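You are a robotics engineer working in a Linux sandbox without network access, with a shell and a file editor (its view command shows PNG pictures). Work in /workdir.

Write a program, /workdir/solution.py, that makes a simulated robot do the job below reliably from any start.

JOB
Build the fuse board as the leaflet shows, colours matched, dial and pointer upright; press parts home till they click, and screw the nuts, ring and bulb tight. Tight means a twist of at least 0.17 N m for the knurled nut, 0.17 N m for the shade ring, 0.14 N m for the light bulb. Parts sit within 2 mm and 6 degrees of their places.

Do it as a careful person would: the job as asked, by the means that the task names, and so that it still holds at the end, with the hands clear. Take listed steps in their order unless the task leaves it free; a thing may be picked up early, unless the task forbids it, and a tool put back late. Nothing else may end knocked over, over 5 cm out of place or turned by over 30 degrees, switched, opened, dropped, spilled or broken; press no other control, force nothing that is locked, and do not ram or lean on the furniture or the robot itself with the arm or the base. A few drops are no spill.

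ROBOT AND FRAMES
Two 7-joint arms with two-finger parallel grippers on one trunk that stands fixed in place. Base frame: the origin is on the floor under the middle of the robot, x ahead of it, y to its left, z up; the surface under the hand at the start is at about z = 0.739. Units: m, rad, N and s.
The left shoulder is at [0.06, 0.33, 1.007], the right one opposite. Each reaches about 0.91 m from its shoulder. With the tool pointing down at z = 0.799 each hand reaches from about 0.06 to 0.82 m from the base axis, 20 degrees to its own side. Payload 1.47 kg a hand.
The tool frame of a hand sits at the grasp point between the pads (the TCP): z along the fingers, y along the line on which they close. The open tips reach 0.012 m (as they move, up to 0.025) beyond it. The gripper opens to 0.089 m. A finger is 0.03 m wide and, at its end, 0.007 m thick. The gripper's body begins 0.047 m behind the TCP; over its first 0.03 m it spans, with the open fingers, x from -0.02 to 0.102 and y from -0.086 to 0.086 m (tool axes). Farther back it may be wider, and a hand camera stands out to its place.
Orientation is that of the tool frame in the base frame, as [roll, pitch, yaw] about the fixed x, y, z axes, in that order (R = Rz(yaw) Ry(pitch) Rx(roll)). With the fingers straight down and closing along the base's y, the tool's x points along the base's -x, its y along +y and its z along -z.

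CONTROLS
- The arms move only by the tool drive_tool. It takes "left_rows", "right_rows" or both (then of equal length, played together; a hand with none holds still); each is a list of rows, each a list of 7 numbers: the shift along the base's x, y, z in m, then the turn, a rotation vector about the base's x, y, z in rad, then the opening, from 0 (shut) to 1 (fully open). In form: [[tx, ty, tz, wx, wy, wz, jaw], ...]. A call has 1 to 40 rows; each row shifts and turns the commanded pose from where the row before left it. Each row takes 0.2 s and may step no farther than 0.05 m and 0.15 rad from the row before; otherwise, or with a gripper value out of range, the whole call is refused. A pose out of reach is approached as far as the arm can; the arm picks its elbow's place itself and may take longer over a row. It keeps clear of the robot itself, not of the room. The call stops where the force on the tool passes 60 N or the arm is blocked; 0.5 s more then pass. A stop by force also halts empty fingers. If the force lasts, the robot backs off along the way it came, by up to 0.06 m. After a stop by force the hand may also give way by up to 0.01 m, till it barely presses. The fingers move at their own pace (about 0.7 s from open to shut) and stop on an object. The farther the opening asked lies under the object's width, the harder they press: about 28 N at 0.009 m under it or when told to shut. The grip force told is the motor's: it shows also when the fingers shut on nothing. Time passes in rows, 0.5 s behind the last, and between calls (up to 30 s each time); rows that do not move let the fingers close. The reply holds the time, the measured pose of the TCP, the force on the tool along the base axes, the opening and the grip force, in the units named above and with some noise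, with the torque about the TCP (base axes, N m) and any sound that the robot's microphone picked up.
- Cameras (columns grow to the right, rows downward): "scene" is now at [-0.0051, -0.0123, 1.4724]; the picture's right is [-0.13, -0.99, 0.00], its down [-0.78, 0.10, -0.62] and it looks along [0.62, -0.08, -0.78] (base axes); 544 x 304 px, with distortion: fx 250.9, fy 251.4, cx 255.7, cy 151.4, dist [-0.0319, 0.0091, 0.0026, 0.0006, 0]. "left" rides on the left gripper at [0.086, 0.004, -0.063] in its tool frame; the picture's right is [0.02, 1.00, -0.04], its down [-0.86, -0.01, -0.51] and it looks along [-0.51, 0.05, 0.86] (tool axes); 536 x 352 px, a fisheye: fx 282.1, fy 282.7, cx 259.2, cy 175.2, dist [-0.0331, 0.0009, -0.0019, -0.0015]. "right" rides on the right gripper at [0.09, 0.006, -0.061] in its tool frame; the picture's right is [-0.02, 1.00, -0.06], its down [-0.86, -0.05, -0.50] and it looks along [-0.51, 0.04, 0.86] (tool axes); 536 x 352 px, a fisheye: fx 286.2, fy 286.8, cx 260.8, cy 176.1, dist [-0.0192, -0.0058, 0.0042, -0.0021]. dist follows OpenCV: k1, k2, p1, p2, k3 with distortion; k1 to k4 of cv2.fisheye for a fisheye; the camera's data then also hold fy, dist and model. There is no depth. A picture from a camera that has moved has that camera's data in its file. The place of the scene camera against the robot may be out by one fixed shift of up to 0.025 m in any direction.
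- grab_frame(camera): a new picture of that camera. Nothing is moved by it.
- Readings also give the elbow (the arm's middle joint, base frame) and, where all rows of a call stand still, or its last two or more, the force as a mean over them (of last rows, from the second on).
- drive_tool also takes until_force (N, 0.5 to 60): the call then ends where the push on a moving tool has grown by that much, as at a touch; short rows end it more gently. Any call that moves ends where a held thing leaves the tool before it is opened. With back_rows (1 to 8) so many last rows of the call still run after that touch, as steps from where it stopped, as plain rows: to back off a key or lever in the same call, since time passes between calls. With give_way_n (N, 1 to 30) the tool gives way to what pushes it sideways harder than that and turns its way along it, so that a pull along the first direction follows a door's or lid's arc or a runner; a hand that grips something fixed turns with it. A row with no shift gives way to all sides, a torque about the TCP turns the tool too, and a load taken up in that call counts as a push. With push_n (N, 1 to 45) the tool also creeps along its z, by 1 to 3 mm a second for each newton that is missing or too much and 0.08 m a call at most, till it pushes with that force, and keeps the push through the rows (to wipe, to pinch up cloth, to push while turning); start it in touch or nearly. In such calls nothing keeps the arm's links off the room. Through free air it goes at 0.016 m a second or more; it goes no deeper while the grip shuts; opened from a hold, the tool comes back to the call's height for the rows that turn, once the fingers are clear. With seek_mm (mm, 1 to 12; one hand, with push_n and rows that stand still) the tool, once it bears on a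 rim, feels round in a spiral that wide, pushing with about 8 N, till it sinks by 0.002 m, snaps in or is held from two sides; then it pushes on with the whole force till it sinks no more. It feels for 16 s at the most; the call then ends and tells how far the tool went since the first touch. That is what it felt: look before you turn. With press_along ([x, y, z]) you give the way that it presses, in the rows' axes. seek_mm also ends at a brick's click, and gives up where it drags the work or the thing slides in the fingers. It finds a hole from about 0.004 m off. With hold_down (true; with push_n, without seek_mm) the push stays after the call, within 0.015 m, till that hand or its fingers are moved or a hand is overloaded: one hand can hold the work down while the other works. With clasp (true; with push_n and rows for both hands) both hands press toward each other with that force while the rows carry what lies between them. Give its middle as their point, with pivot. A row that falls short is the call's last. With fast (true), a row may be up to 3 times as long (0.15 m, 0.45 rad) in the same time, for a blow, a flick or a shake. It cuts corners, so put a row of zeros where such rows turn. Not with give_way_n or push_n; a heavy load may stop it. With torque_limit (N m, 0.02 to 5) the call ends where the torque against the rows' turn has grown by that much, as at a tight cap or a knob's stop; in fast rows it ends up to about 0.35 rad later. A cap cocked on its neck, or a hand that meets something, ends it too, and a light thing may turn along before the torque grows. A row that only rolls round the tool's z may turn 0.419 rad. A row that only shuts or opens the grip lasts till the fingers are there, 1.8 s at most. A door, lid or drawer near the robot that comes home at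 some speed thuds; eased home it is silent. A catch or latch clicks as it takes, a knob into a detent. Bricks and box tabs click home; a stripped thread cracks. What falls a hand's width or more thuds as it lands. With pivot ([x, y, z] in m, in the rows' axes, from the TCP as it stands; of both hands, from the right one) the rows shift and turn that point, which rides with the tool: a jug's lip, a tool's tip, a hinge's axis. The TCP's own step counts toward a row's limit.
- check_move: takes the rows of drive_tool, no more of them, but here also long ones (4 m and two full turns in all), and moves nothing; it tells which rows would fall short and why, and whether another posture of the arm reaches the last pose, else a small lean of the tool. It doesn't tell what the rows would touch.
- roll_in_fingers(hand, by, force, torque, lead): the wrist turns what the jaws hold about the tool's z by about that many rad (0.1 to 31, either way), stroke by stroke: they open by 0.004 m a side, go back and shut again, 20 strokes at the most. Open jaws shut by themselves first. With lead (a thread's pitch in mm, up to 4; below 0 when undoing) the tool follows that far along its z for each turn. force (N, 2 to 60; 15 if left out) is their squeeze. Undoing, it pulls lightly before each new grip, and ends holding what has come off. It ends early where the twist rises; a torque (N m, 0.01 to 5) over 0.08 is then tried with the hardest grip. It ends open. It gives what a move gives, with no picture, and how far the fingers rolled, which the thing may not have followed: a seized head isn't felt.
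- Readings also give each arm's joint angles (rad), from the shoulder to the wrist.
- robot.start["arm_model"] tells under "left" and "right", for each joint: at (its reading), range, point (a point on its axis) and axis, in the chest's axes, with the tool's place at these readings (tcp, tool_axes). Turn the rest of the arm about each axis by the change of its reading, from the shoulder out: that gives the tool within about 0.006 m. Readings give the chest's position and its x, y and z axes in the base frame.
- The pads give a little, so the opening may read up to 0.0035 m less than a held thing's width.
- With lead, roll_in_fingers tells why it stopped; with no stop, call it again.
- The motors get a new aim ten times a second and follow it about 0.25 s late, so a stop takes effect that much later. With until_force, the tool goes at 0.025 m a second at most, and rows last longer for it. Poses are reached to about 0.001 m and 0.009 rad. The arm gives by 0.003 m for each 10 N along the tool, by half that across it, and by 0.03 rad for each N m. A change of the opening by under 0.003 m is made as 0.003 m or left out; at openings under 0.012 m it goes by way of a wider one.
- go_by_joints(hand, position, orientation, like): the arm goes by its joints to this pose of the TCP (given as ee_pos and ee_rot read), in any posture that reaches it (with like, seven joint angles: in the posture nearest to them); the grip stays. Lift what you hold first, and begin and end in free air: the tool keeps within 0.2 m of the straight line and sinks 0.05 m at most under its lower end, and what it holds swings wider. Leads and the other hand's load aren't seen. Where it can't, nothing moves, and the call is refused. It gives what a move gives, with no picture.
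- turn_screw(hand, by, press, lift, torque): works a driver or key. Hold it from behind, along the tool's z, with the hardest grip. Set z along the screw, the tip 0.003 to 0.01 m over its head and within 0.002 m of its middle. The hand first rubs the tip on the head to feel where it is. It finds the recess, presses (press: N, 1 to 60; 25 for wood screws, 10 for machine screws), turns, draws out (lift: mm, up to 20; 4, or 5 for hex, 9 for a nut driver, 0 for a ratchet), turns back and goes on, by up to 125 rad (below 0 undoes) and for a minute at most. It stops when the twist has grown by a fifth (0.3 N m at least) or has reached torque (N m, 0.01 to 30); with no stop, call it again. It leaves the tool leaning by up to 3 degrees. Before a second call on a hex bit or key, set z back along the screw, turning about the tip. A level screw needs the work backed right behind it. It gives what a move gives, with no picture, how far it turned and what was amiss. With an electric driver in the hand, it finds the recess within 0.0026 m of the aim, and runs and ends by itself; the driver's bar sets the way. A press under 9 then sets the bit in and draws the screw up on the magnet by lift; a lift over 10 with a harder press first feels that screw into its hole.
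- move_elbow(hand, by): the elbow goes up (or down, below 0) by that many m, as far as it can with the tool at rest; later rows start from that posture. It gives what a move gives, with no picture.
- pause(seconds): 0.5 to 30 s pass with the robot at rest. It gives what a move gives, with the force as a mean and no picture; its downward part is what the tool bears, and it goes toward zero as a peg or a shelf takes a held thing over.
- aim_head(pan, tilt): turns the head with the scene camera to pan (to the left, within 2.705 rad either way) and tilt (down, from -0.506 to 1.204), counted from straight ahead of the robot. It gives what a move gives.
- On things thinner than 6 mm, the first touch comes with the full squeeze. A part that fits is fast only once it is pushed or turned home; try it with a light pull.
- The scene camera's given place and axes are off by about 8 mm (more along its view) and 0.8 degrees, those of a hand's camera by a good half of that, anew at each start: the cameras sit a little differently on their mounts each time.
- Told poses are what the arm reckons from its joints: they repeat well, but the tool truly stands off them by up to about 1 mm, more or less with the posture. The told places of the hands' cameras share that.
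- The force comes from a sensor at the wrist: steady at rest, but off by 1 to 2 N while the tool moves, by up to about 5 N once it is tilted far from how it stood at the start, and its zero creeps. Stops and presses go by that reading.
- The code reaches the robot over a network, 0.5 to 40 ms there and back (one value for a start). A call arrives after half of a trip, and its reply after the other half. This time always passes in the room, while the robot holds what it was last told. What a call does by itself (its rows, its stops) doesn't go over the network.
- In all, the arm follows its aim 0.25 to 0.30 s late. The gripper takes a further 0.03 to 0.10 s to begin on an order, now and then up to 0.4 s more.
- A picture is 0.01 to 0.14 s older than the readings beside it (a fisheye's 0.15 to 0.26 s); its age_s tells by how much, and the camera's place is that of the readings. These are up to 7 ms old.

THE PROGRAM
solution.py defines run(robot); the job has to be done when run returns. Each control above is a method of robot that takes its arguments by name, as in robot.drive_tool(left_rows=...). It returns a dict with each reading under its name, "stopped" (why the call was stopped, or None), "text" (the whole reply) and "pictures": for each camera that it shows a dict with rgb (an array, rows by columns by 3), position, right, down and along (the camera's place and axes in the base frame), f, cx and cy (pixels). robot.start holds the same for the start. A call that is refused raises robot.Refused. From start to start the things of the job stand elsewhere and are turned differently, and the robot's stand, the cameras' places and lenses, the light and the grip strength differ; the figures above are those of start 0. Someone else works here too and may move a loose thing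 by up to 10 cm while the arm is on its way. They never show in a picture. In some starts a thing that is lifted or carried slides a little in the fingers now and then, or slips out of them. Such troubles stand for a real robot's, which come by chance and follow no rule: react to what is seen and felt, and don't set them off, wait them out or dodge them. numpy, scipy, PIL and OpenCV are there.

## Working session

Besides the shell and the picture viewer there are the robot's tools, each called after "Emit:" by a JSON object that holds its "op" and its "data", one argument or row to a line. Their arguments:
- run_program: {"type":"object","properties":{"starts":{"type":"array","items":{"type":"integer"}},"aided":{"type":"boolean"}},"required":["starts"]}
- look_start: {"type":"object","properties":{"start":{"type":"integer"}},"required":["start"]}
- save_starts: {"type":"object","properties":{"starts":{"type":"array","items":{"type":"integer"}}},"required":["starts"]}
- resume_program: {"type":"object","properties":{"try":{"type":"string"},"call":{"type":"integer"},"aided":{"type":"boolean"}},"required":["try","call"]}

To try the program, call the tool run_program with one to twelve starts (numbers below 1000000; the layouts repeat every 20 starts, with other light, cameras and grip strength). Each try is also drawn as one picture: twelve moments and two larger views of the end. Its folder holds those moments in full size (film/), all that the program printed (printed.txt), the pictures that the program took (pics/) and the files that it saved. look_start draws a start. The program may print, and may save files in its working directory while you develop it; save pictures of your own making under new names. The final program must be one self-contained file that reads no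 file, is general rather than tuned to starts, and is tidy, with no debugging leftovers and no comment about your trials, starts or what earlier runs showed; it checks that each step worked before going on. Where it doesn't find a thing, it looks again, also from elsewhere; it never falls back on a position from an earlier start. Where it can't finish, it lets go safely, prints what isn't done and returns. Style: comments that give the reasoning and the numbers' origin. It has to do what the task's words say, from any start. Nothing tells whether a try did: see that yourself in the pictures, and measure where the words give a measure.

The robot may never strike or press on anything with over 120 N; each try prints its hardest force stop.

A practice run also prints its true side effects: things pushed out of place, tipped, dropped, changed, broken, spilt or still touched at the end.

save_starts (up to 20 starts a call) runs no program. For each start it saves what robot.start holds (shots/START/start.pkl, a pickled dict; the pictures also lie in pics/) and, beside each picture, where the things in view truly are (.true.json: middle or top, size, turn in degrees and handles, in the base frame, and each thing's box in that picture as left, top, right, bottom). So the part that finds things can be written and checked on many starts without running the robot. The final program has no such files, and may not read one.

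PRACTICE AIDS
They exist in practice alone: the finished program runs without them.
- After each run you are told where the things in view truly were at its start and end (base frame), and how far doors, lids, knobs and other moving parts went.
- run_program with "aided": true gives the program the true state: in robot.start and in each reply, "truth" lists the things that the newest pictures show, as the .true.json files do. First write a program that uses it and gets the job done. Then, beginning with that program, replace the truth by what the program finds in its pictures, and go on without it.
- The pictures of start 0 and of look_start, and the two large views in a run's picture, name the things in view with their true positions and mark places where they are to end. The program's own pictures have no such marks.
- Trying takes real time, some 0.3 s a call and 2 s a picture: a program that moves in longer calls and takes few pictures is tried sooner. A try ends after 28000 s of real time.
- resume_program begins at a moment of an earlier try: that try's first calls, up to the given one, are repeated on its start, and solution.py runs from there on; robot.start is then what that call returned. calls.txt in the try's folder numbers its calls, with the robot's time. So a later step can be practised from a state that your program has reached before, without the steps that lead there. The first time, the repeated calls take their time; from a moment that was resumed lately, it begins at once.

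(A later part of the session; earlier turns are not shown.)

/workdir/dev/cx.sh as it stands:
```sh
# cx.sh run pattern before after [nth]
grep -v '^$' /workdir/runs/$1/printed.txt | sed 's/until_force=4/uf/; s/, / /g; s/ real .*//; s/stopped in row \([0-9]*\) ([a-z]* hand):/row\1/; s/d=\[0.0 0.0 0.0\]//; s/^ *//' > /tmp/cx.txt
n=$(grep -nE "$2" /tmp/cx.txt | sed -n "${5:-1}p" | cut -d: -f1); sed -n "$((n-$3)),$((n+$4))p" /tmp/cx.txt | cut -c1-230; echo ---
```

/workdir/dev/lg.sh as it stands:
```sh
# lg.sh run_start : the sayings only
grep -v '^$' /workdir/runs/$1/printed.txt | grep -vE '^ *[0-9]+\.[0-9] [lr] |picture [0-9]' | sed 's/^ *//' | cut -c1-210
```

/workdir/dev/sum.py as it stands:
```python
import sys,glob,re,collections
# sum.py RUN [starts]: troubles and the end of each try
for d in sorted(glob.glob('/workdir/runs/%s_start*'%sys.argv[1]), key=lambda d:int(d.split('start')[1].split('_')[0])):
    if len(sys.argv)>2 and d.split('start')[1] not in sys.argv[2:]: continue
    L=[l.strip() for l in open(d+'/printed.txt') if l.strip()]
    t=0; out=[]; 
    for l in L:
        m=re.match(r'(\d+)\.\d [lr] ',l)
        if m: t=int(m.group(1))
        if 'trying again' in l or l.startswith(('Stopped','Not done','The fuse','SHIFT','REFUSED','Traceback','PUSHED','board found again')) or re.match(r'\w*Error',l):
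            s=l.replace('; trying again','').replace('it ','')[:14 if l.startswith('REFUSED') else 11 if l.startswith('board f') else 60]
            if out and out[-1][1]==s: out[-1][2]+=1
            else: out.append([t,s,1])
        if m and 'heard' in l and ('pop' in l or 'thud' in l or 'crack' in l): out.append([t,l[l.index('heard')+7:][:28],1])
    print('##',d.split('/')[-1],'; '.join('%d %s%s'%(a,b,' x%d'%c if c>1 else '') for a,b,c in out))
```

Emit:
{"op": "run_program", "data": {
  "starts": [20,25,29,34,35,36,37,38,39,53],
  "aided": true
}}

```text
start 20: the program ran to its end; ended at 2448 s after 1630 calls; force stops 0; side effects: none; picture: runs/040_start20/film.png
truly, at the start (base frame, m): fuse board middle [0.677, -0.101, 0.772], turned -87.0 degrees; neutral block middle [0.434, 0.261, 0.748], turned -15.0 degrees; brass link middle [0.442, -0.178, 0.745], turned 33.0 degrees; red-marked fuse base middle [0.647, -0.435, 0.753], turned 89.0 degrees; red-marked fuse carrier middle [0.644, -0.492, 0.752], turned 83.0 degrees; pilot lamp middle [0.692, 0.17, 0.753], turned -145.0 degrees; blue-marked fuse base middle [0.759, 0.313, 0.753], turned -77.0 degrees; blue-marked fuse carrier middle [0.828, 0.075, 0.752], turned -107.0 degrees; pilot lamp middle [0.831, 0.0, 0.753], turned 74.0 degrees; yellow-marked fuse base middle [0.663, -0.382, 0.753], turned -85.0 degrees; yellow-marked fuse carrier middle [0.612, 0.286, 0.752], turned 71.0 degrees; pilot lamp middle [0.689, 0.1, 0.753], turned 31.0 degrees; voltmeter middle [0.592, -0.306, 0.755], turned -119.0 degrees; selector knob middle [0.475, 0.194, 0.75], turned -73.0 degrees; cable bush middle [0.872, -0.539, 0.75], turned -16.0 degrees; cable bush middle [0.38, 0.002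, 0.75], turned 161.0 degrees
truly, at the end (base frame, m): fuse board middle [0.675, -0.102, 0.772], turned -87.0 degrees; neutral block middle [0.639, -0.217, 0.786], turned -87.0 degrees; brass link middle [0.64, -0.217, 0.8], turned 93.0 degrees; red-marked fuse base middle [0.655, -0.051, 0.791], turned 93.0 degrees; red-marked fuse carrier middle [0.655, -0.051, 0.809], turned -87.0 degrees; pilot lamp middle [0.736, -0.046, 0.776], turned 22.0 degrees; blue-marked fuse base middle [0.658, -0.102, 0.791], turned -87.0 degrees; blue-marked fuse carrier middle [0.658, -0.102, 0.809], turned 93.0 degrees; pilot lamp middle [0.739, -0.098, 0.776], turned 122.0 degrees; yellow-marked fuse base middle [0.661, -0.154, 0.791], turned -87.0 degrees; yellow-marked fuse carrier middle [0.661, -0.154, 0.809], turned 93.0 degrees; pilot lamp middle [0.742, -0.15, 0.776], turned -118.0 degrees; voltmeter middle [0.721, 0.013, 0.774], turned -87.0 degrees; selector knob middle [0.632, 0.008, 0.788], turned -87.0 degrees; cable bush middle [0.592, -0.08, 0.776], turned -9.0 degrees; cable bush middle [0.595, -0.132, 0.776], turned -165.0 degrees

start 25: the program ran to its end; ended at 2077 s after 1383 calls; force stops 0; side effects: none; picture: runs/040_start25/film.png
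truly, at the start (base frame, m): fuse board middle [0.596, -0.096, 0.768], turned -90.0 degrees; neutral block middle [0.577, 0.209, 0.741], turned -57.0 degrees; brass link middle [0.481, -0.425, 0.738], turned -119.0 degrees; yellow-marked fuse base middle [0.513, -0.513, 0.746], turned 84.0 degrees; yellow-marked fuse carrier middle [0.363, -0.139, 0.745], turned 59.0 degrees; pilot lamp middle [0.723, 0.315, 0.746], turned 132.0 degrees; red-marked fuse base middle [0.412, 0.275, 0.746], turned 169.0 degrees; red-marked fuse carrier middle [0.526, -0.315, 0.745], turned -97.0 degrees; pilot lamp middle [0.805, 0.134, 0.746], turned -73.0 degrees; blue-marked fuse base middle [0.679, -0.371, 0.746], turned 160.0 degrees; blue-marked fuse carrier middle [0.715, 0.128, 0.745], turned 173.0 degrees; pilot lamp middle [0.36, 0.121, 0.746], turned -35.0 degrees; voltmeter middle [0.903, 0.252, 0.749], turned -70.0 degrees; selector knob middle [0.461, -0.36, 0.743], turned -75.0 degrees; cable bush middle [0.748, -0.133, 0.743], turned -167.0 degrees; cable bush middle [0.342, -0.195, 0.743], turned 9.0 degrees
truly, at the end (base frame, m): fuse board middle [0.595, -0.097, 0.768], turned -90.0 degrees; neutral block middle [0.55, -0.222, 0.783], turned -90.0 degrees; brass link middle [0.55, -0.221, 0.799], turned -90.0 degrees; yellow-marked fuse base middle [0.577, -0.039, 0.788], turned 90.0 degrees; yellow-marked fuse carrier middle [0.576, -0.039, 0.808], turned -90.0 degrees; pilot lamp middle [0.666, -0.039, 0.772], turned -50.0 degrees; red-marked fuse base middle [0.577, -0.097, 0.788], turned 90.0 degrees; red-marked fuse carrier middle [0.576, -0.097, 0.808], turned 90.0 degrees; pilot lamp middle [0.666, -0.096, 0.772], turned -12.0 degrees; blue-marked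 fuse base middle [0.577, -0.154, 0.788], turned -90.0 degrees; blue-marked fuse carrier middle [0.577, -0.154, 0.808], turned 90.0 degrees; pilot lamp middle [0.667, -0.154, 0.772], turned -52.0 degrees; voltmeter middle [0.653, 0.027, 0.77], turned -91.0 degrees; selector knob middle [0.554, 0.027, 0.786], turned -90.0 degrees; cable bush middle [0.506, -0.067, 0.772], turned 32.0 degrees; cable bush middle [0.506, -0.126, 0.772], turned -125.0 degrees

start 29: the program ran to its end; ended at 2226 s after 1496 calls; force stops 0; side effects: none; picture: runs/040_start29/film.png
truly, at the start (base frame, m): fuse board middle [0.61, 0.04, 0.777], turned -93.0 degrees; neutral block middle [0.412, -0.321, 0.75], turned 94.0 degrees; brass link middle [0.337, -0.179, 0.747], turned -33.0 degrees; blue-marked fuse base middle [0.662, 0.3, 0.755], turned 161.0 degrees; blue-marked fuse carrier middle [0.429, 0.261, 0.754], turned -21.0 degrees; pilot lamp middle [0.579, 0.519, 0.755], turned -46.0 degrees; yellow-marked fuse base middle [0.52, 0.29, 0.755], turned -32.0 degrees; yellow-marked fuse carrier middle [0.858, -0.371, 0.754], turned 69.0 degrees; pilot lamp middle [0.722, 0.261, 0.755], turned -12.0 degrees; red-marked fuse base middle [0.511, 0.464, 0.755], turned -9.0 degrees; red-marked fuse carrier middle [0.393, 0.08, 0.754], turned 86.0 degrees; pilot lamp middle [0.697, 0.449, 0.755], turned -142.0 degrees; voltmeter middle [0.625, -0.224, 0.758], turned -101.0 degrees; selector knob middle [0.645, -0.425, 0.752], turned -174.0 degrees; cable bush middle [0.39, -0.03, 0.752], turned -1.0 degrees; cable bush middle [0.746, -0.17, 0.752], turned 139.0 degrees
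truly, at the end (base frame, m): fuse board middle [0.61, 0.04, 0.777], turned -93.0 degrees; neutral block middle [0.556, -0.084, 0.792], turned 87.0 degrees; brass link middle [0.557, -0.085, 0.808], turned -93.0 degrees; blue-marked fuse base middle [0.594, 0.099, 0.798], turned 87.0 degrees; blue-marked fuse carrier middle [0.594, 0.099, 0.818], turned 87.0 degrees; pilot lamp middle [0.685, 0.094, 0.782], turned -162.0 degrees; yellow-marked fuse base middle [0.591, 0.041, 0.798], turned 87.0 degrees; yellow-marked fuse carrier middle [0.591, 0.041, 0.818], turned 87.0 degrees; pilot lamp middle [0.682, 0.036, 0.782], turned -153.0 degrees; red-marked fuse base middle [0.588, -0.018, 0.798], turned -93.0 degrees; red-marked fuse carrier middle [0.588, -0.018, 0.818], turned -93.0 degrees; pilot lamp middle [0.679, -0.023, 0.782], turned -173.0 degrees; voltmeter middle [0.675, 0.162, 0.779], turned -94.0 degrees; selector knob middle [0.575, 0.167, 0.795], turned -93.0 degrees; cable bush middle [0.517, 0.015, 0.782], turned -36.0 degrees; cable bush middle [0.52, 0.074, 0.782], turned 161.0 degrees

start 34: the program ran to its end; ended at 2111 s after 1391 calls; force stops 0; side effects: none; picture: runs/040_start34/film.png
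truly, at the start (base frame, m): fuse board middle [0.606, -0.026, 0.786], turned -79.0 degrees; neutral block middle [0.362, -0.193, 0.758], turned 179.0 degrees; brass link middle [0.389, 0.144, 0.755], turned -21.0 degrees; yellow-marked fuse base middle [0.678, 0.441, 0.764], turned -83.0 degrees; yellow-marked fuse carrier middle [0.675, 0.217, 0.763], turned -101.0 degrees; pilot lamp middle [0.602, 0.369, 0.764], turned -98.0 degrees; blue-marked fuse base middle [0.528, 0.439, 0.764], turned 153.0 degrees; blue-marked fuse carrier middle [0.513, 0.277, 0.763], turned 31.0 degrees; pilot lamp middle [0.791, 0.285, 0.764], turned -99.0 degrees; red-marked fuse base middle [0.422, 0.019, 0.764], turned 12.0 degrees; red-marked fuse carrier middle [0.362, -0.448, 0.763], turned -88.0 degrees; pilot lamp middle [0.581, 0.262, 0.764], turned 152.0 degrees; voltmeter middle [0.655, -0.259, 0.767], turned -116.0 degrees; selector knob middle [0.461, -0.246, 0.76], turned 42.0 degrees; cable bush middle [0.779, -0.113, 0.76], turned -15.0 degrees; cable bush middle [0.782, 0.381, 0.76], turned 1.0 degrees
truly, at the end (base frame, m): fuse board middle [0.606, -0.026, 0.786], turned -79.0 degrees; neutral block middle [0.584, -0.162, 0.801], turned 100.0 degrees; brass link middle [0.585, -0.162, 0.817], turned -79.0 degrees; yellow-marked fuse base middle [0.576, 0.028, 0.807], turned -79.0 degrees; yellow-marked fuse carrier middle [0.576, 0.028, 0.827], turned -79.0 degrees; pilot lamp middle [0.667, 0.046, 0.79], turned 50.0 degrees; blue-marked fuse base middle [0.587, -0.03, 0.807], turned 101.0 degrees; blue-marked fuse carrier middle [0.587, -0.03, 0.827], turned 101.0 degrees; pilot lamp middle [0.678, -0.012, 0.79], turned -26.0 degrees; red-marked fuse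 base middle [0.599, -0.088, 0.807], turned 101.0 degrees; red-marked fuse carrier middle [0.599, -0.088, 0.827], turned -79.0 degrees; pilot lamp middle [0.689, -0.07, 0.79], turned -33.0 degrees; voltmeter middle [0.641, 0.11, 0.788], turned -80.0 degrees; selector knob middle [0.541, 0.09, 0.804], turned -79.0 degrees; cable bush middle [0.51, -0.014, 0.79], turned -32.0 degrees; cable bush middle [0.521, -0.073, 0.79], turned 26.0 degrees

start 35: the program ran to its end; ended at 1936 s after 1335 calls; force stops 0; side effects: none; picture: runs/040_start35/film.png
truly, at the start (base frame, m): fuse board middle [0.661, -0.05, 0.77], turned -90.0 degrees; neutral block middle [0.473, 0.19, 0.746], turned 114.0 degrees; brass link middle [0.488, -0.106, 0.743], turned -84.0 degrees; red-marked fuse base middle [0.679, 0.194, 0.751], turned -44.0 degrees; red-marked fuse carrier middle [0.585, 0.365, 0.75], turned -77.0 degrees; pilot lamp middle [0.675, 0.346, 0.751], turned 120.0 degrees; blue-marked fuse base middle [0.668, 0.434, 0.751], turned -53.0 degrees; blue-marked fuse carrier middle [0.466, -0.227, 0.75], turned -94.0 degrees; pilot lamp middle [0.773, 0.314, 0.751], turned 131.0 degrees; yellow-marked fuse base middle [0.873, 0.253, 0.751], turned 149.0 degrees; yellow-marked fuse carrier middle [0.772, -0.318, 0.75], turned 138.0 degrees; pilot lamp middle [0.56, 0.259, 0.751], turned 17.0 degrees; voltmeter middle [0.467, -0.007, 0.754], turned -111.0 degrees; selector knob middle [0.508, -0.181, 0.748], turned 108.0 degrees; cable bush middle [0.845, -0.378, 0.748], turned -124.0 degrees; cable bush middle [0.698, -0.258, 0.748], turned -117.0 degrees
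truly, at the end (base frame, m): fuse board middle [0.66, -0.051, 0.77], turned -90.0 degrees; neutral block middle [0.618, -0.164, 0.784], turned 90.0 degrees; brass link middle [0.619, -0.164, 0.798], turned -90.0 degrees; red-marked fuse base middle [0.643, 0.002, 0.789], turned -90.0 degrees; red-marked fuse carrier middle [0.643, 0.002, 0.807], turned -90.0 degrees; pilot lamp middle [0.725, 0.002, 0.775], turned -168.0 degrees; blue-marked fuse base middle [0.643, -0.051, 0.789], turned -90.0 degrees; blue-marked fuse carrier middle [0.643, -0.051, 0.807], turned 90.0 degrees; pilot lamp middle [0.725, -0.05, 0.775], turned 8.0 degrees; yellow-marked fuse base middle [0.643, -0.103, 0.789], turned 90.0 degrees; yellow-marked fuse carrier middle [0.643, -0.103, 0.807], turned -90.0 degrees; pilot lamp middle [0.725, -0.103, 0.775], turned 137.0 degrees; voltmeter middle [0.712, 0.062, 0.773], turned -91.0 degrees; selector knob middle [0.623, 0.062, 0.787], turned -90.0 degrees; cable bush middle [0.579, -0.024, 0.775], turned -130.0 degrees; cable bush middle [0.579, -0.077, 0.775], turned -20.0 degrees

start 36: the program ran to its end; ended at 1823 s after 1265 calls; force stops 0; side effects: none; picture: runs/040_start36/film.png
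truly, at the start (base frame, m): fuse board middle [0.405, -0.086, 0.776], turned 4.0 degrees; neutral block middle [0.493, -0.297, 0.751], turned -124.0 degrees; brass link middle [0.39, -0.278, 0.748], turned 25.0 degrees; red-marked fuse base middle [0.503, 0.202, 0.756], turned 32.0 degrees; red-marked fuse carrier middle [0.367, 0.307, 0.755], turned -52.0 degrees; pilot lamp middle [0.544, 0.388, 0.756], turned -89.0 degrees; blue-marked fuse base middle [0.53, 0.125, 0.756], turned 136.0 degrees; blue-marked fuse carrier middle [0.5, 0.305, 0.755], turned 159.0 degrees; pilot lamp middle [0.602, -0.012, 0.756], turned 97.0 degrees; yellow-marked fuse base middle [0.365, 0.145, 0.756], turned 66.0 degrees; yellow-marked fuse carrier middle [0.69, 0.11, 0.755], turned 41.0 degrees; pilot lamp middle [0.646, 0.273, 0.756], turned -39.0 degrees; voltmeter middle [0.821, -0.282, 0.758], turned -31.0 degrees; selector knob middle [0.679, 0.037, 0.753], turned -21.0 degrees; cable bush middle [0.716, -0.256, 0.752], turned 156.0 degrees; cable bush middle [0.681, -0.112, 0.752], turned 99.0 degrees
truly, at the end (base frame, m): fuse board middle [0.405, -0.088, 0.776], turned 3.0 degrees; neutral block middle [0.527, -0.125, 0.791], turned -177.0 degrees; brass link middle [0.528, -0.124, 0.806], turned 3.0 degrees; red-marked fuse base middle [0.351, -0.109, 0.796], turned 3.0 degrees; red-marked fuse carrier middle [0.351, -0.109, 0.815], turned 4.0 degrees; pilot lamp middle [0.346, -0.023, 0.781], turned -46.0 degrees; blue-marked fuse base middle [0.406, -0.106, 0.796], turned -177.0 degrees; blue-marked fuse carrier middle [0.406, -0.106, 0.815], turned 3.0 degrees; pilot lamp middle [0.401, -0.02, 0.781], turned 168.0 degrees; yellow-marked fuse base middle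 [0.461, -0.102, 0.796], turned 3.0 degrees; yellow-marked fuse carrier middle [0.461, -0.102, 0.815], turned 3.0 degrees; pilot lamp middle [0.456, -0.017, 0.781], turned -136.0 degrees; voltmeter middle [0.284, -0.04, 0.779], turned 3.0 degrees; selector knob middle [0.29, -0.134, 0.793], turned 3.0 degrees; cable bush middle [0.382, -0.175, 0.781], turned -123.0 degrees; cable bush middle [0.438, -0.172, 0.781], turned 139.0 degrees

start 37: the program ran to its end; ended at 1843 s after 1251 calls; force stops 0; side effects: none; picture: runs/040_start37/film.png
truly, at the start (base frame, m): fuse board middle [0.605, -0.027, 0.778], turned -88.0 degrees; neutral block middle [0.709, 0.436, 0.751], turned -3.0 degrees; brass link middle [0.405, -0.185, 0.748], turned -51.0 degrees; red-marked fuse base middle [0.404, 0.148, 0.757], turned 105.0 degrees; red-marked fuse carrier middle [0.514, -0.419, 0.755], turned -177.0 degrees; pilot lamp middle [0.551, 0.307, 0.757], turned 39.0 degrees; yellow-marked fuse base middle [0.78, -0.066, 0.757], turned 166.0 degrees; yellow-marked fuse carrier middle [0.376, -0.051, 0.755], turned -11.0 degrees; pilot lamp middle [0.807, 0.31, 0.757], turned -177.0 degrees; blue-marked fuse base middle [0.574, 0.436, 0.757], turned -132.0 degrees; blue-marked fuse carrier middle [0.455, 0.397, 0.755], turned 164.0 degrees; pilot lamp middle [0.732, 0.194, 0.757], turned -40.0 degrees; voltmeter middle [0.69, -0.292, 0.759], turned 15.0 degrees; selector knob middle [0.656, -0.236, 0.753], turned 175.0 degrees; cable bush middle [0.735, -0.465, 0.753], turned 144.0 degrees; cable bush middle [0.663, -0.438, 0.753], turned -9.0 degrees
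truly, at the end (base frame, m): fuse board middle [0.605, -0.028, 0.778], turned -88.0 degrees; neutral block middle [0.564, -0.153, 0.793], turned -88.0 degrees; brass link middle [0.565, -0.153, 0.808], turned -88.0 degrees; red-marked fuse base middle [0.584, 0.028, 0.798], turned 92.0 degrees; red-marked fuse carrier middle [0.584, 0.028, 0.817], turned -88.0 degrees; pilot lamp middle [0.672, 0.032, 0.782], turned -116.0 degrees; yellow-marked fuse base middle [0.586, -0.029, 0.798], turned 92.0 degrees; yellow-marked fuse carrier middle [0.586, -0.028, 0.817], turned 92.0 degrees; pilot lamp middle [0.675, -0.025, 0.782], turned -13.0 degrees; blue-marked fuse base middle [0.588, -0.085, 0.798], turned 92.0 degrees; blue-marked fuse carrier middle [0.588, -0.085, 0.817], turned -88.0 degrees; pilot lamp middle [0.677, -0.082, 0.782], turned 141.0 degrees; voltmeter middle [0.657, 0.096, 0.78], turned -88.0 degrees; selector knob middle [0.56, 0.092, 0.795], turned -87.0 degrees; cable bush middle [0.517, -0.06, 0.782], turned -110.0 degrees; cable bush middle [0.515, -0.002, 0.782], turned -2.0 degrees

start 38: the program ran to its end; ended at 2158 s after 1414 calls; force stops 0; side effects: none; picture: runs/040_start38/film.png
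truly, at the start (base frame, m): fuse board middle [0.614, 0.039, 0.771], turned -83.0 degrees; neutral block middle [0.513, -0.415, 0.747], turned 75.0 degrees; brass link middle [0.486, 0.457, 0.744], turned -123.0 degrees; red-marked fuse base middle [0.448, 0.141, 0.751], turned 162.0 degrees; red-marked fuse carrier middle [0.679, -0.257, 0.75], turned 150.0 degrees; pilot lamp middle [0.582, 0.39, 0.751], turned -36.0 degrees; blue-marked fuse base middle [0.893, 0.288, 0.751], turned -166.0 degrees; blue-marked fuse carrier middle [0.413, 0.033, 0.75], turned -127.0 degrees; pilot lamp middle [0.554, 0.504, 0.751], turned -145.0 degrees; yellow-marked fuse base middle [0.494, 0.266, 0.751], turned -80.0 degrees; yellow-marked fuse carrier middle [0.338, 0.325, 0.75], turned -34.0 degrees; pilot lamp middle [0.7, 0.313, 0.751], turned -98.0 degrees; voltmeter middle [0.794, 0.449, 0.754], turned 27.0 degrees; selector knob middle [0.654, -0.176, 0.748], turned 137.0 degrees; cable bush middle [0.323, -0.009, 0.748], turned -47.0 degrees; cable bush middle [0.492, -0.295, 0.748], turned -11.0 degrees
truly, at the end (base frame, m): fuse board middle [0.614, 0.038, 0.771], turned -83.0 degrees; neutral block middle [0.587, -0.079, 0.785], turned 97.0 degrees; brass link middle [0.587, -0.08, 0.799], turned -83.0 degrees; red-marked fuse base middle [0.591, 0.088, 0.789], turned 97.0 degrees; red-marked fuse carrier middle [0.591, 0.088, 0.807], turned -83.0 degrees; pilot lamp middle [0.672, 0.098, 0.775], turned -126.0 degrees; blue-marked fuse base middle [0.597, 0.036, 0.789], turned 97.0 degrees; blue-marked fuse carrier middle [0.597, 0.036, 0.807], turned -83.0 degrees; pilot lamp middle [0.679, 0.046, 0.775], turned 4.0 degrees; yellow-marked fuse base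 middle [0.604, -0.016, 0.789], turned 97.0 degrees; yellow-marked fuse carrier middle [0.604, -0.016, 0.807], turned -83.0 degrees; pilot lamp middle [0.685, -0.006, 0.775], turned -50.0 degrees; voltmeter middle [0.653, 0.156, 0.773], turned -84.0 degrees; selector knob middle [0.564, 0.145, 0.787], turned -83.0 degrees; cable bush middle [0.53, 0.055, 0.775], turned 155.0 degrees; cable bush middle [0.536, 0.002, 0.775], turned 85.0 degrees

start 39: the program ran to its end; ended at 2346 s after 1610 calls; force stops 0; side effects: none; picture: runs/040_start39/film.png
truly, at the start (base frame, m): fuse board middle [0.635, 0.105, 0.771], turned -68.0 degrees; neutral block middle [0.43, -0.275, 0.747], turned 7.0 degrees; brass link middle [0.503, -0.172, 0.744], turned 54.0 degrees; blue-marked fuse base middle [0.433, 0.337, 0.752], turned -100.0 degrees; blue-marked fuse carrier middle [0.631, 0.531, 0.751], turned 37.0 degrees; pilot lamp middle [0.719, 0.406, 0.752], turned 72.0 degrees; red-marked fuse base middle [0.908, 0.364, 0.752], turned -52.0 degrees; red-marked fuse carrier middle [0.716, 0.321, 0.751], turned -150.0 degrees; pilot lamp middle [0.358, 0.161, 0.752], turned -76.0 degrees; yellow-marked fuse base middle [0.429, 0.46, 0.752], turned 37.0 degrees; yellow-marked fuse carrier middle [0.541, 0.307, 0.751], turned -71.0 degrees; pilot lamp middle [0.593, 0.428, 0.752], turned -42.0 degrees; voltmeter middle [0.758, -0.159, 0.754], turned -137.0 degrees; selector knob middle [0.9, -0.333, 0.749], turned 72.0 degrees; cable bush middle [0.675, -0.11, 0.748], turned 9.0 degrees; cable bush middle [0.787, 0.147, 0.748], turned 134.0 degrees
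truly, at the end (base frame, m): fuse board middle [0.634, 0.105, 0.771], turned -68.0 degrees; neutral block middle [0.638, -0.016, 0.785], turned 112.0 degrees; brass link middle [0.639, -0.016, 0.799], turned 112.0 degrees; blue-marked fuse base middle [0.599, 0.147, 0.789], turned -68.0 degrees; blue-marked fuse carrier middle [0.599, 0.147, 0.807], turned -68.0 degrees; pilot lamp middle [0.674, 0.178, 0.775], turned -87.0 degrees; red-marked fuse base middle [0.618, 0.099, 0.789], turned -68.0 degrees; red-marked fuse carrier middle [0.618, 0.099, 0.807], turned -68.0 degrees; pilot lamp middle [0.694, 0.129, 0.775], turned -98.0 degrees; yellow-marked fuse base middle [0.638, 0.05, 0.789], turned -68.0 degrees; yellow-marked fuse carrier middle [0.638, 0.05, 0.807], turned 112.0 degrees; pilot lamp middle [0.713, 0.081, 0.775], turned 21.0 degrees; voltmeter middle [0.64, 0.228, 0.773], turned -67.0 degrees; selector knob middle [0.558, 0.194, 0.787], turned -68.0 degrees; cable bush middle [0.569, 0.05, 0.775], turned 1.0 degrees; cable bush middle [0.549, 0.099, 0.775], turned 99.0 degrees

start 53: the program ran to its end; ended at 2512 s after 1763 calls; force stops 0; side effects: none; picture: runs/040_start53/film.png
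truly, at the start (base frame, m): fuse board middle [0.443, 0.147, 0.768], turned -1.0 degrees; neutral block middle [0.554, -0.061, 0.744], turned 19.0 degrees; brass link middle [0.694, 0.08, 0.741], turned -87.0 degrees; blue-marked fuse base middle [0.714, 0.575, 0.749], turned 103.0 degrees; blue-marked fuse carrier middle [0.387, 0.38, 0.748], turned -154.0 degrees; pilot lamp middle [0.677, 0.459, 0.749], turned -8.0 degrees; red-marked fuse base middle [0.668, -0.1, 0.749], turned 6.0 degrees; red-marked fuse carrier middle [0.695, 0.165, 0.748], turned -92.0 degrees; pilot lamp middle [0.645, 0.22, 0.749], turned -11.0 degrees; yellow-marked fuse base middle [0.54, 0.364, 0.749], turned 12.0 degrees; yellow-marked fuse carrier middle [0.728, 0.283, 0.748], turned 77.0 degrees; pilot lamp middle [0.501, 0.535, 0.749], turned 122.0 degrees; voltmeter middle [0.672, -0.328, 0.751], turned 140.0 degrees; selector knob middle [0.589, 0.415, 0.746], turned 5.0 degrees; cable bush middle [0.435, -0.29, 0.745], turned 29.0 degrees; cable bush middle [0.433, -0.149, 0.745], turned -72.0 degrees
truly, at the end (base frame, m): fuse board middle [0.405, 0.177, 0.768], turned 0.0 degrees; neutral block middle [0.52, 0.135, 0.782], turned 0.0 degrees; brass link middle [0.52, 0.135, 0.796], turned 0.0 degrees; blue-marked fuse base middle [0.353, 0.159, 0.787], turned 0.0 degrees; blue-marked fuse carrier middle [0.353, 0.159, 0.805], turned 180.0 degrees; pilot lamp middle [0.353, 0.242, 0.772], turned -55.0 degrees; red-marked fuse base middle [0.405, 0.16, 0.787], turned 0.0 degrees; red-marked fuse carrier middle [0.405, 0.16, 0.805], turned 0.0 degrees; pilot lamp middle [0.405, 0.242, 0.772], turned 16.0 degrees; yellow-marked fuse base middle [0.458, 0.16, 0.787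], turned 0.0 degrees; yellow-marked fuse carrier middle [0.458, 0.16, 0.805], turned 0.0 degrees; pilot lamp middle [0.458, 0.242, 0.772], turned -120.0 degrees; voltmeter middle [0.292, 0.229, 0.77], turned 0.0 degrees; selector knob middle [0.293, 0.139, 0.784], turned 0.0 degrees; cable bush middle [0.379, 0.095, 0.772], turned 108.0 degrees; cable bush middle [0.432, 0.095, 0.772], turned -75.0 degrees
```

```bash
cd /workdir; python3 dev/sum.py 040
```

```text
## 040_start20 598 fuse base: slipped out of the fingers x2; 826 fuse base: has slid in the fingers; 1210 fuse carrier: slipped out of the fingers; 1636 knurled nut: slipped out of the fingers x2; 1731 thud stopped (right hand): t; 1739 knurled nut: slipped out of the fingers; 2365 pop; 2444 The fuse board is built.
## 040_start25 125 cable bush: the fingers shut on nothing; 2074 The fuse board is built.
## 040_start29 841 REFUSED left {; 888 fuse carrier: slipped out of the fingers; 1141 board found; 1141 brass link: was not where had been; 1762 REFUSED right ; 2221 The fuse board is built.
## 040_start34 855 fuse carrier: has slid in the fingers; 1019 neutral block: has slid in the fingers; 2108 The fuse board is built.
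## 040_start35 1854 pop; 1932 The fuse board is built.
## 040_start36 442 voltmeter: the fingers met something; 544 REFUSED left { x3; 556 fuse base: was not where had been; 1819 The fuse board is built.
## 040_start37 5 REFUSED left { x2; 718 REFUSED right ; 1838 The fuse board is built.
## 040_start38 493 voltmeter: the fingers shut on nothing; 559 fuse base: the fingers met something x2; 583 fuse base: the grip is askew x2; 644 board found; 775 fuse base: the grip is askew x4; 867 board found; 908 fuse base: the grip is askew x2; 2155 The fuse board is built.
## 040_start39 103 cable bush: has slid in the fingers; 126 cable bush: the fingers shut on nothing; 826 fuse carrier: slipped out of the fingers; 1233 neutral block: has slid in the fingers; 2057 pop; 2341 The fuse board is built.
## 040_start53 143 cable bush: the fingers shut on nothing; 561 fuse base: slipped out of the fingers; 764 fuse carrier: has slid in the fingers x2; 1611 board found; 1645 knurled nut: is not in its seat; 1658 knurled nut: was not where had been; 1749 board found; 1749 knurled nut: had to be pushed into the open; 1837 board found; 1837 knurled nut: was not where had been; 1904 board found; 2509 The fuse board is built.
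```

```bash
cd /workdir && cp -r src /tmp/src_040 && cp -r src dev/src_040 && bash dev/lg.sh 040_start53 | awk '/===== knurled/{p=1} /===== lamp holder/{p=0} p' | grep -v "^@\|=====\|^found [^k]" | cut -c1-150 | head -70
```

```text
plan 1.84 left lean 15>15 w23.3 o35.3 False [ 0.365  -0.0479  0.7658] None
confirm knurled nut 0.80 [0.91 0.71 0.99] rivals [('0.80', 0), ('0.67', 90), ('0.61', 43)] moved [ 0.1 -0. ] 
plan 1.81 left lean 15>15 w23.3 o35.3 False [ 0.3603 -0.0452  0.7658] None
set down at -0.3
plan 0.59 left lean 0>0 w23.3 o35.3 True [0.5541 0.1328 0.8282] None
confirm knurled nut 0.72 [0.75 0.72 0.98] rivals [('0.72', 0), ('0.59', 179), ('0.57', 90)] moved [ 1.2 -0. ] 
plan 0.59 left lean 0>0 w23.3 o35.3 True [0.5541 0.1328 0.8282] None
in hand [0.86 0.71 0.22 0.32 0.19] px 1.5 
in hand [1.   0.85 0.25 0.42 0.18] px 0.6 
board moved [ 0. -0.] -0.06 agree 0.76
thread [0. 0. 0.] left 6.9 True
insert left 6.9 of 8.0
SCREW went 1.9 None
twists [ 0.02  0.    0.01  0.01  0.   -0.01  0.01  0.01  0.01  0.01  0.01]
SCREW went 2.4 the twist at the wrist rose to the torque asked for
twists [0.26 0.22 0.22 0.19 0.23 0.2  0.21 0.19 0.2  0.16 0.2  0.15 0.2  0.18 0.15 0.15 0.17 0.18 0.17 0.13 0.13 0.11 0.1  0.1  0.06 0.   0.06 0.11 0.
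0.22 0.25 0.24]
board moved [-0.1  0.3] 0.05 agree 0.75
seated 
PRESS knurled nut lean 0 touch 1.7 end 1.7 0
fastened knurled nut None
plan 0.58 right lean 0>0 w23.3 o35.3 True [0.5522 0.0722 0.8282] None
confirm knurled nut 0.73 [0.77 0.7  1.  ] rivals [('0.73', 0), ('0.62', 90), ('0.58', 179)] moved [-0.4  0.7] 
plan 0.57 right lean 0>0 w23.3 o35.3 True [0.5522 0.0722 0.8282] None
in hand [0.78 0.63 0.27 0.18 0.22] px 0.8 
in hand [1.   0.85 0.22 0.45 0.18] px 0.9 
board moved [-0.2 -0.8] -0.14 agree 0.77
thread [0. 0. 0.] left 6.4 True
insert left 6.4 of 8.0
SCREW went 1.9 None
twists [ 0.01  0.01  0.01 -0.01  0.01  0.02  0.    0.02  0.01  0.01 -0.01]
SCREW went 1.5 None
twists [ 0.01  0.02  0.02  0.01  0.03  0.03  0.03  0.    0.01  0.08  0.11  0.14  0.15  0.11  0.09  0.06  0.09  0.08  0.06  0.05  0.09  0.04  0.04 -0.0
0.    0.04 -0.03  0.01  0.06  0.06  0.    0.02  0.03  0.04 -0.02 -0.01 -0.02  0.02  0.03  0.03  0.05  0.07  0.08  0.08  0.05 -0.01 -0.02  0.01  0.03  
SCREW went 1.0 the twist at the wrist rose to the torque asked for
twists [0.22 0.23 0.18 0.25 0.21 0.29 0.09 0.22 0.24 0.25]
board moved [21.8 24.8] -14.0 agree 0.25
board found again [0.4379 0.1473]
seated 
PRESS knurled nut lean 0 touch -3.6 end -3.6 0
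board moved [-3.7  6.7] 0.43 agree 0.17
found knurled nut [0.517  0.169  0.7732] 0.62 tilt 0
knurled nut: it is not in its seat; trying again
plan 0.85 left lean 0>0 w23.3 o35.3 True [0.5479 0.0686 0.8282] None
confirm knurled nut 0.18 [0.31 0.21 0.53] rivals [('0.33', 0), ('0.32', 90), ('0.30', 43)] moved [ -6.3 -15.2] 
board moved [-3.4  5.5] 0.41 agree 0.17
found knurled nut [0.5192 0.0912 0.7732] 0.62 tilt 0
knurled nut: it was not where it had been; trying again
confirm knurled nut 0.30 [0.53 0.27 0.63] rivals [('0.63', 43), ('0.60', 0), ('0.50', 90)] moved [0.  9.5] 
confirm knurled nut 0.31 [0.71 0.31 0.4 ] rivals [('0.52', 43), ('0.50', 90), ('0.49', 0)] moved [  5.7 -11. ] 
SWEEP [2.5882 9.6593 0.    ] lean 15
board moved [3.  5.6] 0.13 agree 0.17
board found again [0.4366 0.1469]
found knurled nut [ 0.6471 -0.4021  0.7351] 0.44 tilt 90
knurled nut: it had to be pushed into the open; trying again
confirm knurled nut 0.43 [0.81 0.31 0.67] rivals [('0.45', 43), ('0.42', 90), ('0.36', 179)] moved [-1.2  0.6] 
confirm knurled nut 0.42 [0.87 0.33 0.54] rivals [('0.44', 43), ('0.38', 90), ('0.34', 0)] moved [-0.   0.4] 
plan 5.97 right lean 15>56 w16.9 o22.9 False [ 0.3531 -0.0603  0.7704] None
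confirm knurled nut 0.33 [0.54 0.34 0.62] rivals [('0.38', 90), ('0.34', 43), ('0.33', 0)] moved [ 16.1 -20.1] 
plan 6.06 right lean -30>-60 w16.9 o22.9 False [ 0.3333 -0.0567  0.771 ] None
confirm knurled nut 0.24 [0.35 0.39 0.43] rivals [('0.29', 43), ('0.29', 90), ('0.24', 179)] moved [-28.2  25.4] 
board found again [0.4058 0.1765]
found knurled nut [0.5201 0.1042 0.8014] 0.52 tilt 0
knurled nut: it was not where it had been; trying again
board found again [0.406  0.1764]
board moved [0.3 0.2] -0.02 agree 0.73
seated 
PRESS knurled nut lean 0 touch 1.4 end 1.4 0
SCREW went 0.0 the twist at the wrist rose to the torque asked for
twists [ 0.3   0.21  0.17  0.24  0.11  0.15  0.12  0.18  0.02  0.16  0.16  0.11  0.1   0.1   0.09  0.06  0.06  0.    0.02  0.08  0.15  0.14  0.2   0.2
```

```bash
cd /workdir && bash dev/lg.sh 040_start38 | awk '/===== fuse base/{p=1} /fastened fuse base/{if(p)exit} p' | grep -v "^@\|=====\|^found [^f]\|found fuse c\|^board" | cut -c1-190 | head -48
```

```text
plan 4.26 left lean 38>38 w74.0 o89.0 False [ 0.4145 -0.1034  0.7618] ('blue', array([-0.4, -1. ,  1. ]))
confirm fuse base 0.86 [0.95 0.81 0.98] rivals [('0.86', 0), ('0.84', 179), ('0.61', 90)] moved [0.4 0.1] TRUE-est(tool) [-0.6  0.5 -0.1] tilt 0 yaw -166.0/-166
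plan 4.27 left lean 38>38 w74.0 o89.0 False [ 0.4116 -0.1005  0.7618] ('blue', array([-0.6, -0.9,  1. ]))
fuse base: the fingers met something; trying again
plan 4.27 left lean 38>38 w74.0 o89.0 False [ 0.4116 -0.1005  0.7618] ('blue', array([-0.6, -0.9,  1. ]))
confirm fuse base 0.87 [0.96 0.82 0.98] rivals [('0.87', 0), ('0.83', 179), ('0.57', 90)] moved [-0.1  0. ] TRUE-est(tool) [-0.5  0.5  0. ] tilt 0 yaw -166.0/-166
plan 4.27 left lean 38>38 w74.0 o89.0 False [ 0.4116 -0.1005  0.7618] ('blue', array([-0.6, -0.9,  1. ]))
fuse base: the fingers met something; trying again
plan 4.32 left lean 38>38 w74.0 o89.0 False [ 0.4075 -0.0994  0.7618] ('blue', array([-0.6, -0.9,  1. ]))
confirm fuse base 0.87 [0.94 0.82 0.99] rivals [('0.86', 0), ('0.84', 179), ('0.52', 90)] moved [-0.2  0. ] TRUE-est(tool) [-0.3  0.5  0.2] tilt 0 yaw -166.0/-166
plan 4.32 left lean 38>38 w74.0 o89.0 False [ 0.4075 -0.0994  0.7618] ('blue', array([-0.6, -0.9,  1. ]))
fuse base: the grip is askew; trying again
plan 4.42 left lean 38>38 w74.0 o89.0 False [ 0.4075 -0.0994  0.7618] ('blue', array([-0.6, -0.9,  1. ]))
confirm fuse base 0.87 [0.95 0.82 0.99] rivals [('0.87', 0), ('0.85', 179), ('0.58', 90)] moved [-0.1 -0.1] TRUE-est(tool) [-0.3  0.3  0.2] tilt 0 yaw -166.0/-166
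plan 4.42 left lean 38>38 w74.0 o89.0 False [ 0.4075 -0.0994  0.7618] ('blue', array([-0.6, -0.9,  1. ]))
fuse base: the grip is askew; trying again
found fuse base [0.8937 0.2891 0.7379] 0.83 tilt 0
found fuse base [0.4942 0.2656 0.7379] 0.78 tilt 0
found fuse base [0.4484 0.1415 0.7379] 0.75 tilt 0
plan 0.57 right lean 0>0 w30.4 o42.4 True [0.5917 0.0894 0.8146] ('red', array([ 1. ,  0.2, -0.5]))
confirm fuse base 0.79 [0.81 0.84 0.92] rivals [('0.69', 179), ('0.61', 0), ('0.50', 90)] moved [-0.8  0.4] TRUE-est(tool) [-0.8  0.7  0.3] tilt 0 yaw 162.0/-18
plan 0.49 right lean 0>0 w30.4 o42.4 True [0.5917 0.0894 0.8146] ('red', array([ 1. ,  0.3, -0.6]))
in hand [0.87 0.73 0.41 0.45 0.38] px 0.8 TRUE-est(tool) [-0.1 -0.5  1.3] tilt 0 yaw 161.0/-18
in hand [0.84 0.69 0.4  0.49 0.32] px 0.9 TRUE-est(tool) [-0.9 -0.6  0.7] tilt 0 yaw 97.0/-83
insert left 2.1 of 9.5
seated TRUE-est(tool) [-0.3  0.   0.4] tilt 0 yaw 97.0/-83
PRESS fuse base lean 0 touch 1.3 end -0.0 0
```

```bash
cd /workdir; bash dev/cx.sh 040_start38 "fingers met" 5 0 1 | cut -c1-150;  bash dev/cx.sh 040_start38 "askew" 6 0 1 | cut -c1-150; bash dev/cx.sh 040_start38 "askew" 0 22 8 | grep -v confirm | cut -c1-150; grep "SCREW\|twists" runs/040_start53/printed.txt | sed -n 10,14p | cut -c1-330
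```

```text
confirm fuse base 0.86 [0.95 0.81 0.98] rivals [('0.86' 0) ('0.84' 179) ('0.61' 90)] moved [0.4 0.1] TRUE-est(tool) [-0.6  0.5 -0.1] tilt 0 yaw -166.0
plan 4.27 left lean 38>38 w74.0 o89.0 False [ 0.4116 -0.1005  0.7618] ('blue' array([-0.6 -0.9  1. ]))
554.9 l drive d=[-0.1 0.0 0.0] [886.0 290.5 842.1] F [0.6 -1.2 -0.6] g88.8 
558.1 l drive uf d=[-0.1 0.1 -60.3] [885.2 291.0 782.1] F [0.5 -1.0 -0.4] g88.8 
559.5 l drive uf d=[0.7 -0.4 -20.3] [885.6 290.7 778.4] F [0.6 -1.3 -0.6] g88.8 row5 FORCE
fuse base: the fingers met something; trying again
---
plan 4.32 left lean 38>38 w74.0 o89.0 False [ 0.4075 -0.0994  0.7618] ('blue' array([-0.6 -0.9  1. ]))
575.4 l drive d=[0.2 0.2 0.2] [886.2 290.5 841.8] F [0.5 -1.2 -0.9] g88.8 
578.4 l drive uf d=[-0.7 0.2 -60.0] [885.2 291.0 781.9] F [0.3 -1.4 -0.7] g88.8 
581.1 l drive uf d=[0.3 -0.3 -20.1] [884.9 291.2 762.3] F [-0.1 -0.7 0.4] g88.8 
582.6 l drive  [884.7 290.7 762.1] F [0.3 -1.6 -0.2] g79.6 
583.5 l drive  [884.7 291.0 762.1] F [0.2 -1.4 -0.5] g88.8 
fuse base: the grip is askew; trying again
---
fuse base: the grip is askew; trying again
923.6 l drive d=[0.0 0.0 80.0] [886.1 290.5 841.2] F [0.4 -1.2 -0.6] g88.8 
@ call 635
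===== fuse base
plan 5.10 left lean 38>38 w74.0 o89.0 False [ 0.3545 -0.0809  0.7618] ('blue' array([-0.6 -0.9  1. ]))
925.1 l go_by [886.3 290.4 841.5] F [0.4 -1.3 -1.2] g88.8 
925.8 l drive  [886.3 290.5 841.6] F [0.3 -1.0 -1.0] g88.8 
picture 89
plan 5.10 left lean 38>38 w74.0 o89.0 False [ 0.3545 -0.0809  0.7618] ('blue' array([-0.6 -0.9  1. ]))
927.5 l drive d=[0.8 -0.0 0.2] [887.7 290.9 842.4] F [0.4 -1.3 -0.5] g88.8 
930.7 l drive uf d=[-0.6 -0.4 -60.6] [887.3 291.1 781.1] F [0.6 -1.1 -0.8] g88.8 
933.2 l drive uf d=[-0.2 -0.6 -19.3] [887.8 290.6 762.6] F [0.3 -0.4 0.2] g88.8 
934.7 l drive  [887.7 289.7 762.2] F [0.2 -0.4 1.0] g79.6 
936.2 l drive d=[0.0 0.0 80.0] [887.1 290.3 841.7] F [0.1 -1.0 -2.3] g79.6 
937.2 l go_by [866.7 290.9 944.2] F [0.9 -0.5 -1.9] g79.6 
940.9 l go_by [354.9 -81.0 842.3] F [-0.4 0.2 -0.7] g79.6 
944.4 l drive uf d=[-0.4 0.1 -72.5] [354.9 -80.7 769.1] F [-0.1 0.2 -0.6] g79.6 
946.1 l drive uf d=[-0.4 -0.2 -11.3] [355.3 -80.8 762.5] F [-0.1 0.4 0.7] g79.6 row6 FORCE
set down at 0.7
947.2 l drive  [355.3 -80.7 762.5] F [0.0 0.2 0.4] g79.6 
948.2 l drive  [355.3 -80.6 762.5] F [0.0 0.3 0.5] g88.8 
949.5 l drive d=[0.0 0.0 79.3] [354.6 -80.9 840.9] F [-0.2 0.2 0.4] g88.8 
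---
    twists [0.22 0.23 0.18 0.25 0.21 0.29 0.09 0.22 0.24 0.25]
    SCREW went 0.0 the twist at the wrist rose to the torque asked for
    twists [ 0.3   0.21  0.17  0.24  0.11  0.15  0.12  0.18  0.02  0.16  0.16  0.11  0.1   0.1   0.09  0.06  0.06  0.    0.02  0.08  0.15  0.14  0.2   0.22  0.22  0.25  0.22  0.28  0.13  0.21  0.16  0.23  0.17
    SCREW went -0.1 the twist at the wrist rose to the torque asked for
    twists [0.25 0.25]
```

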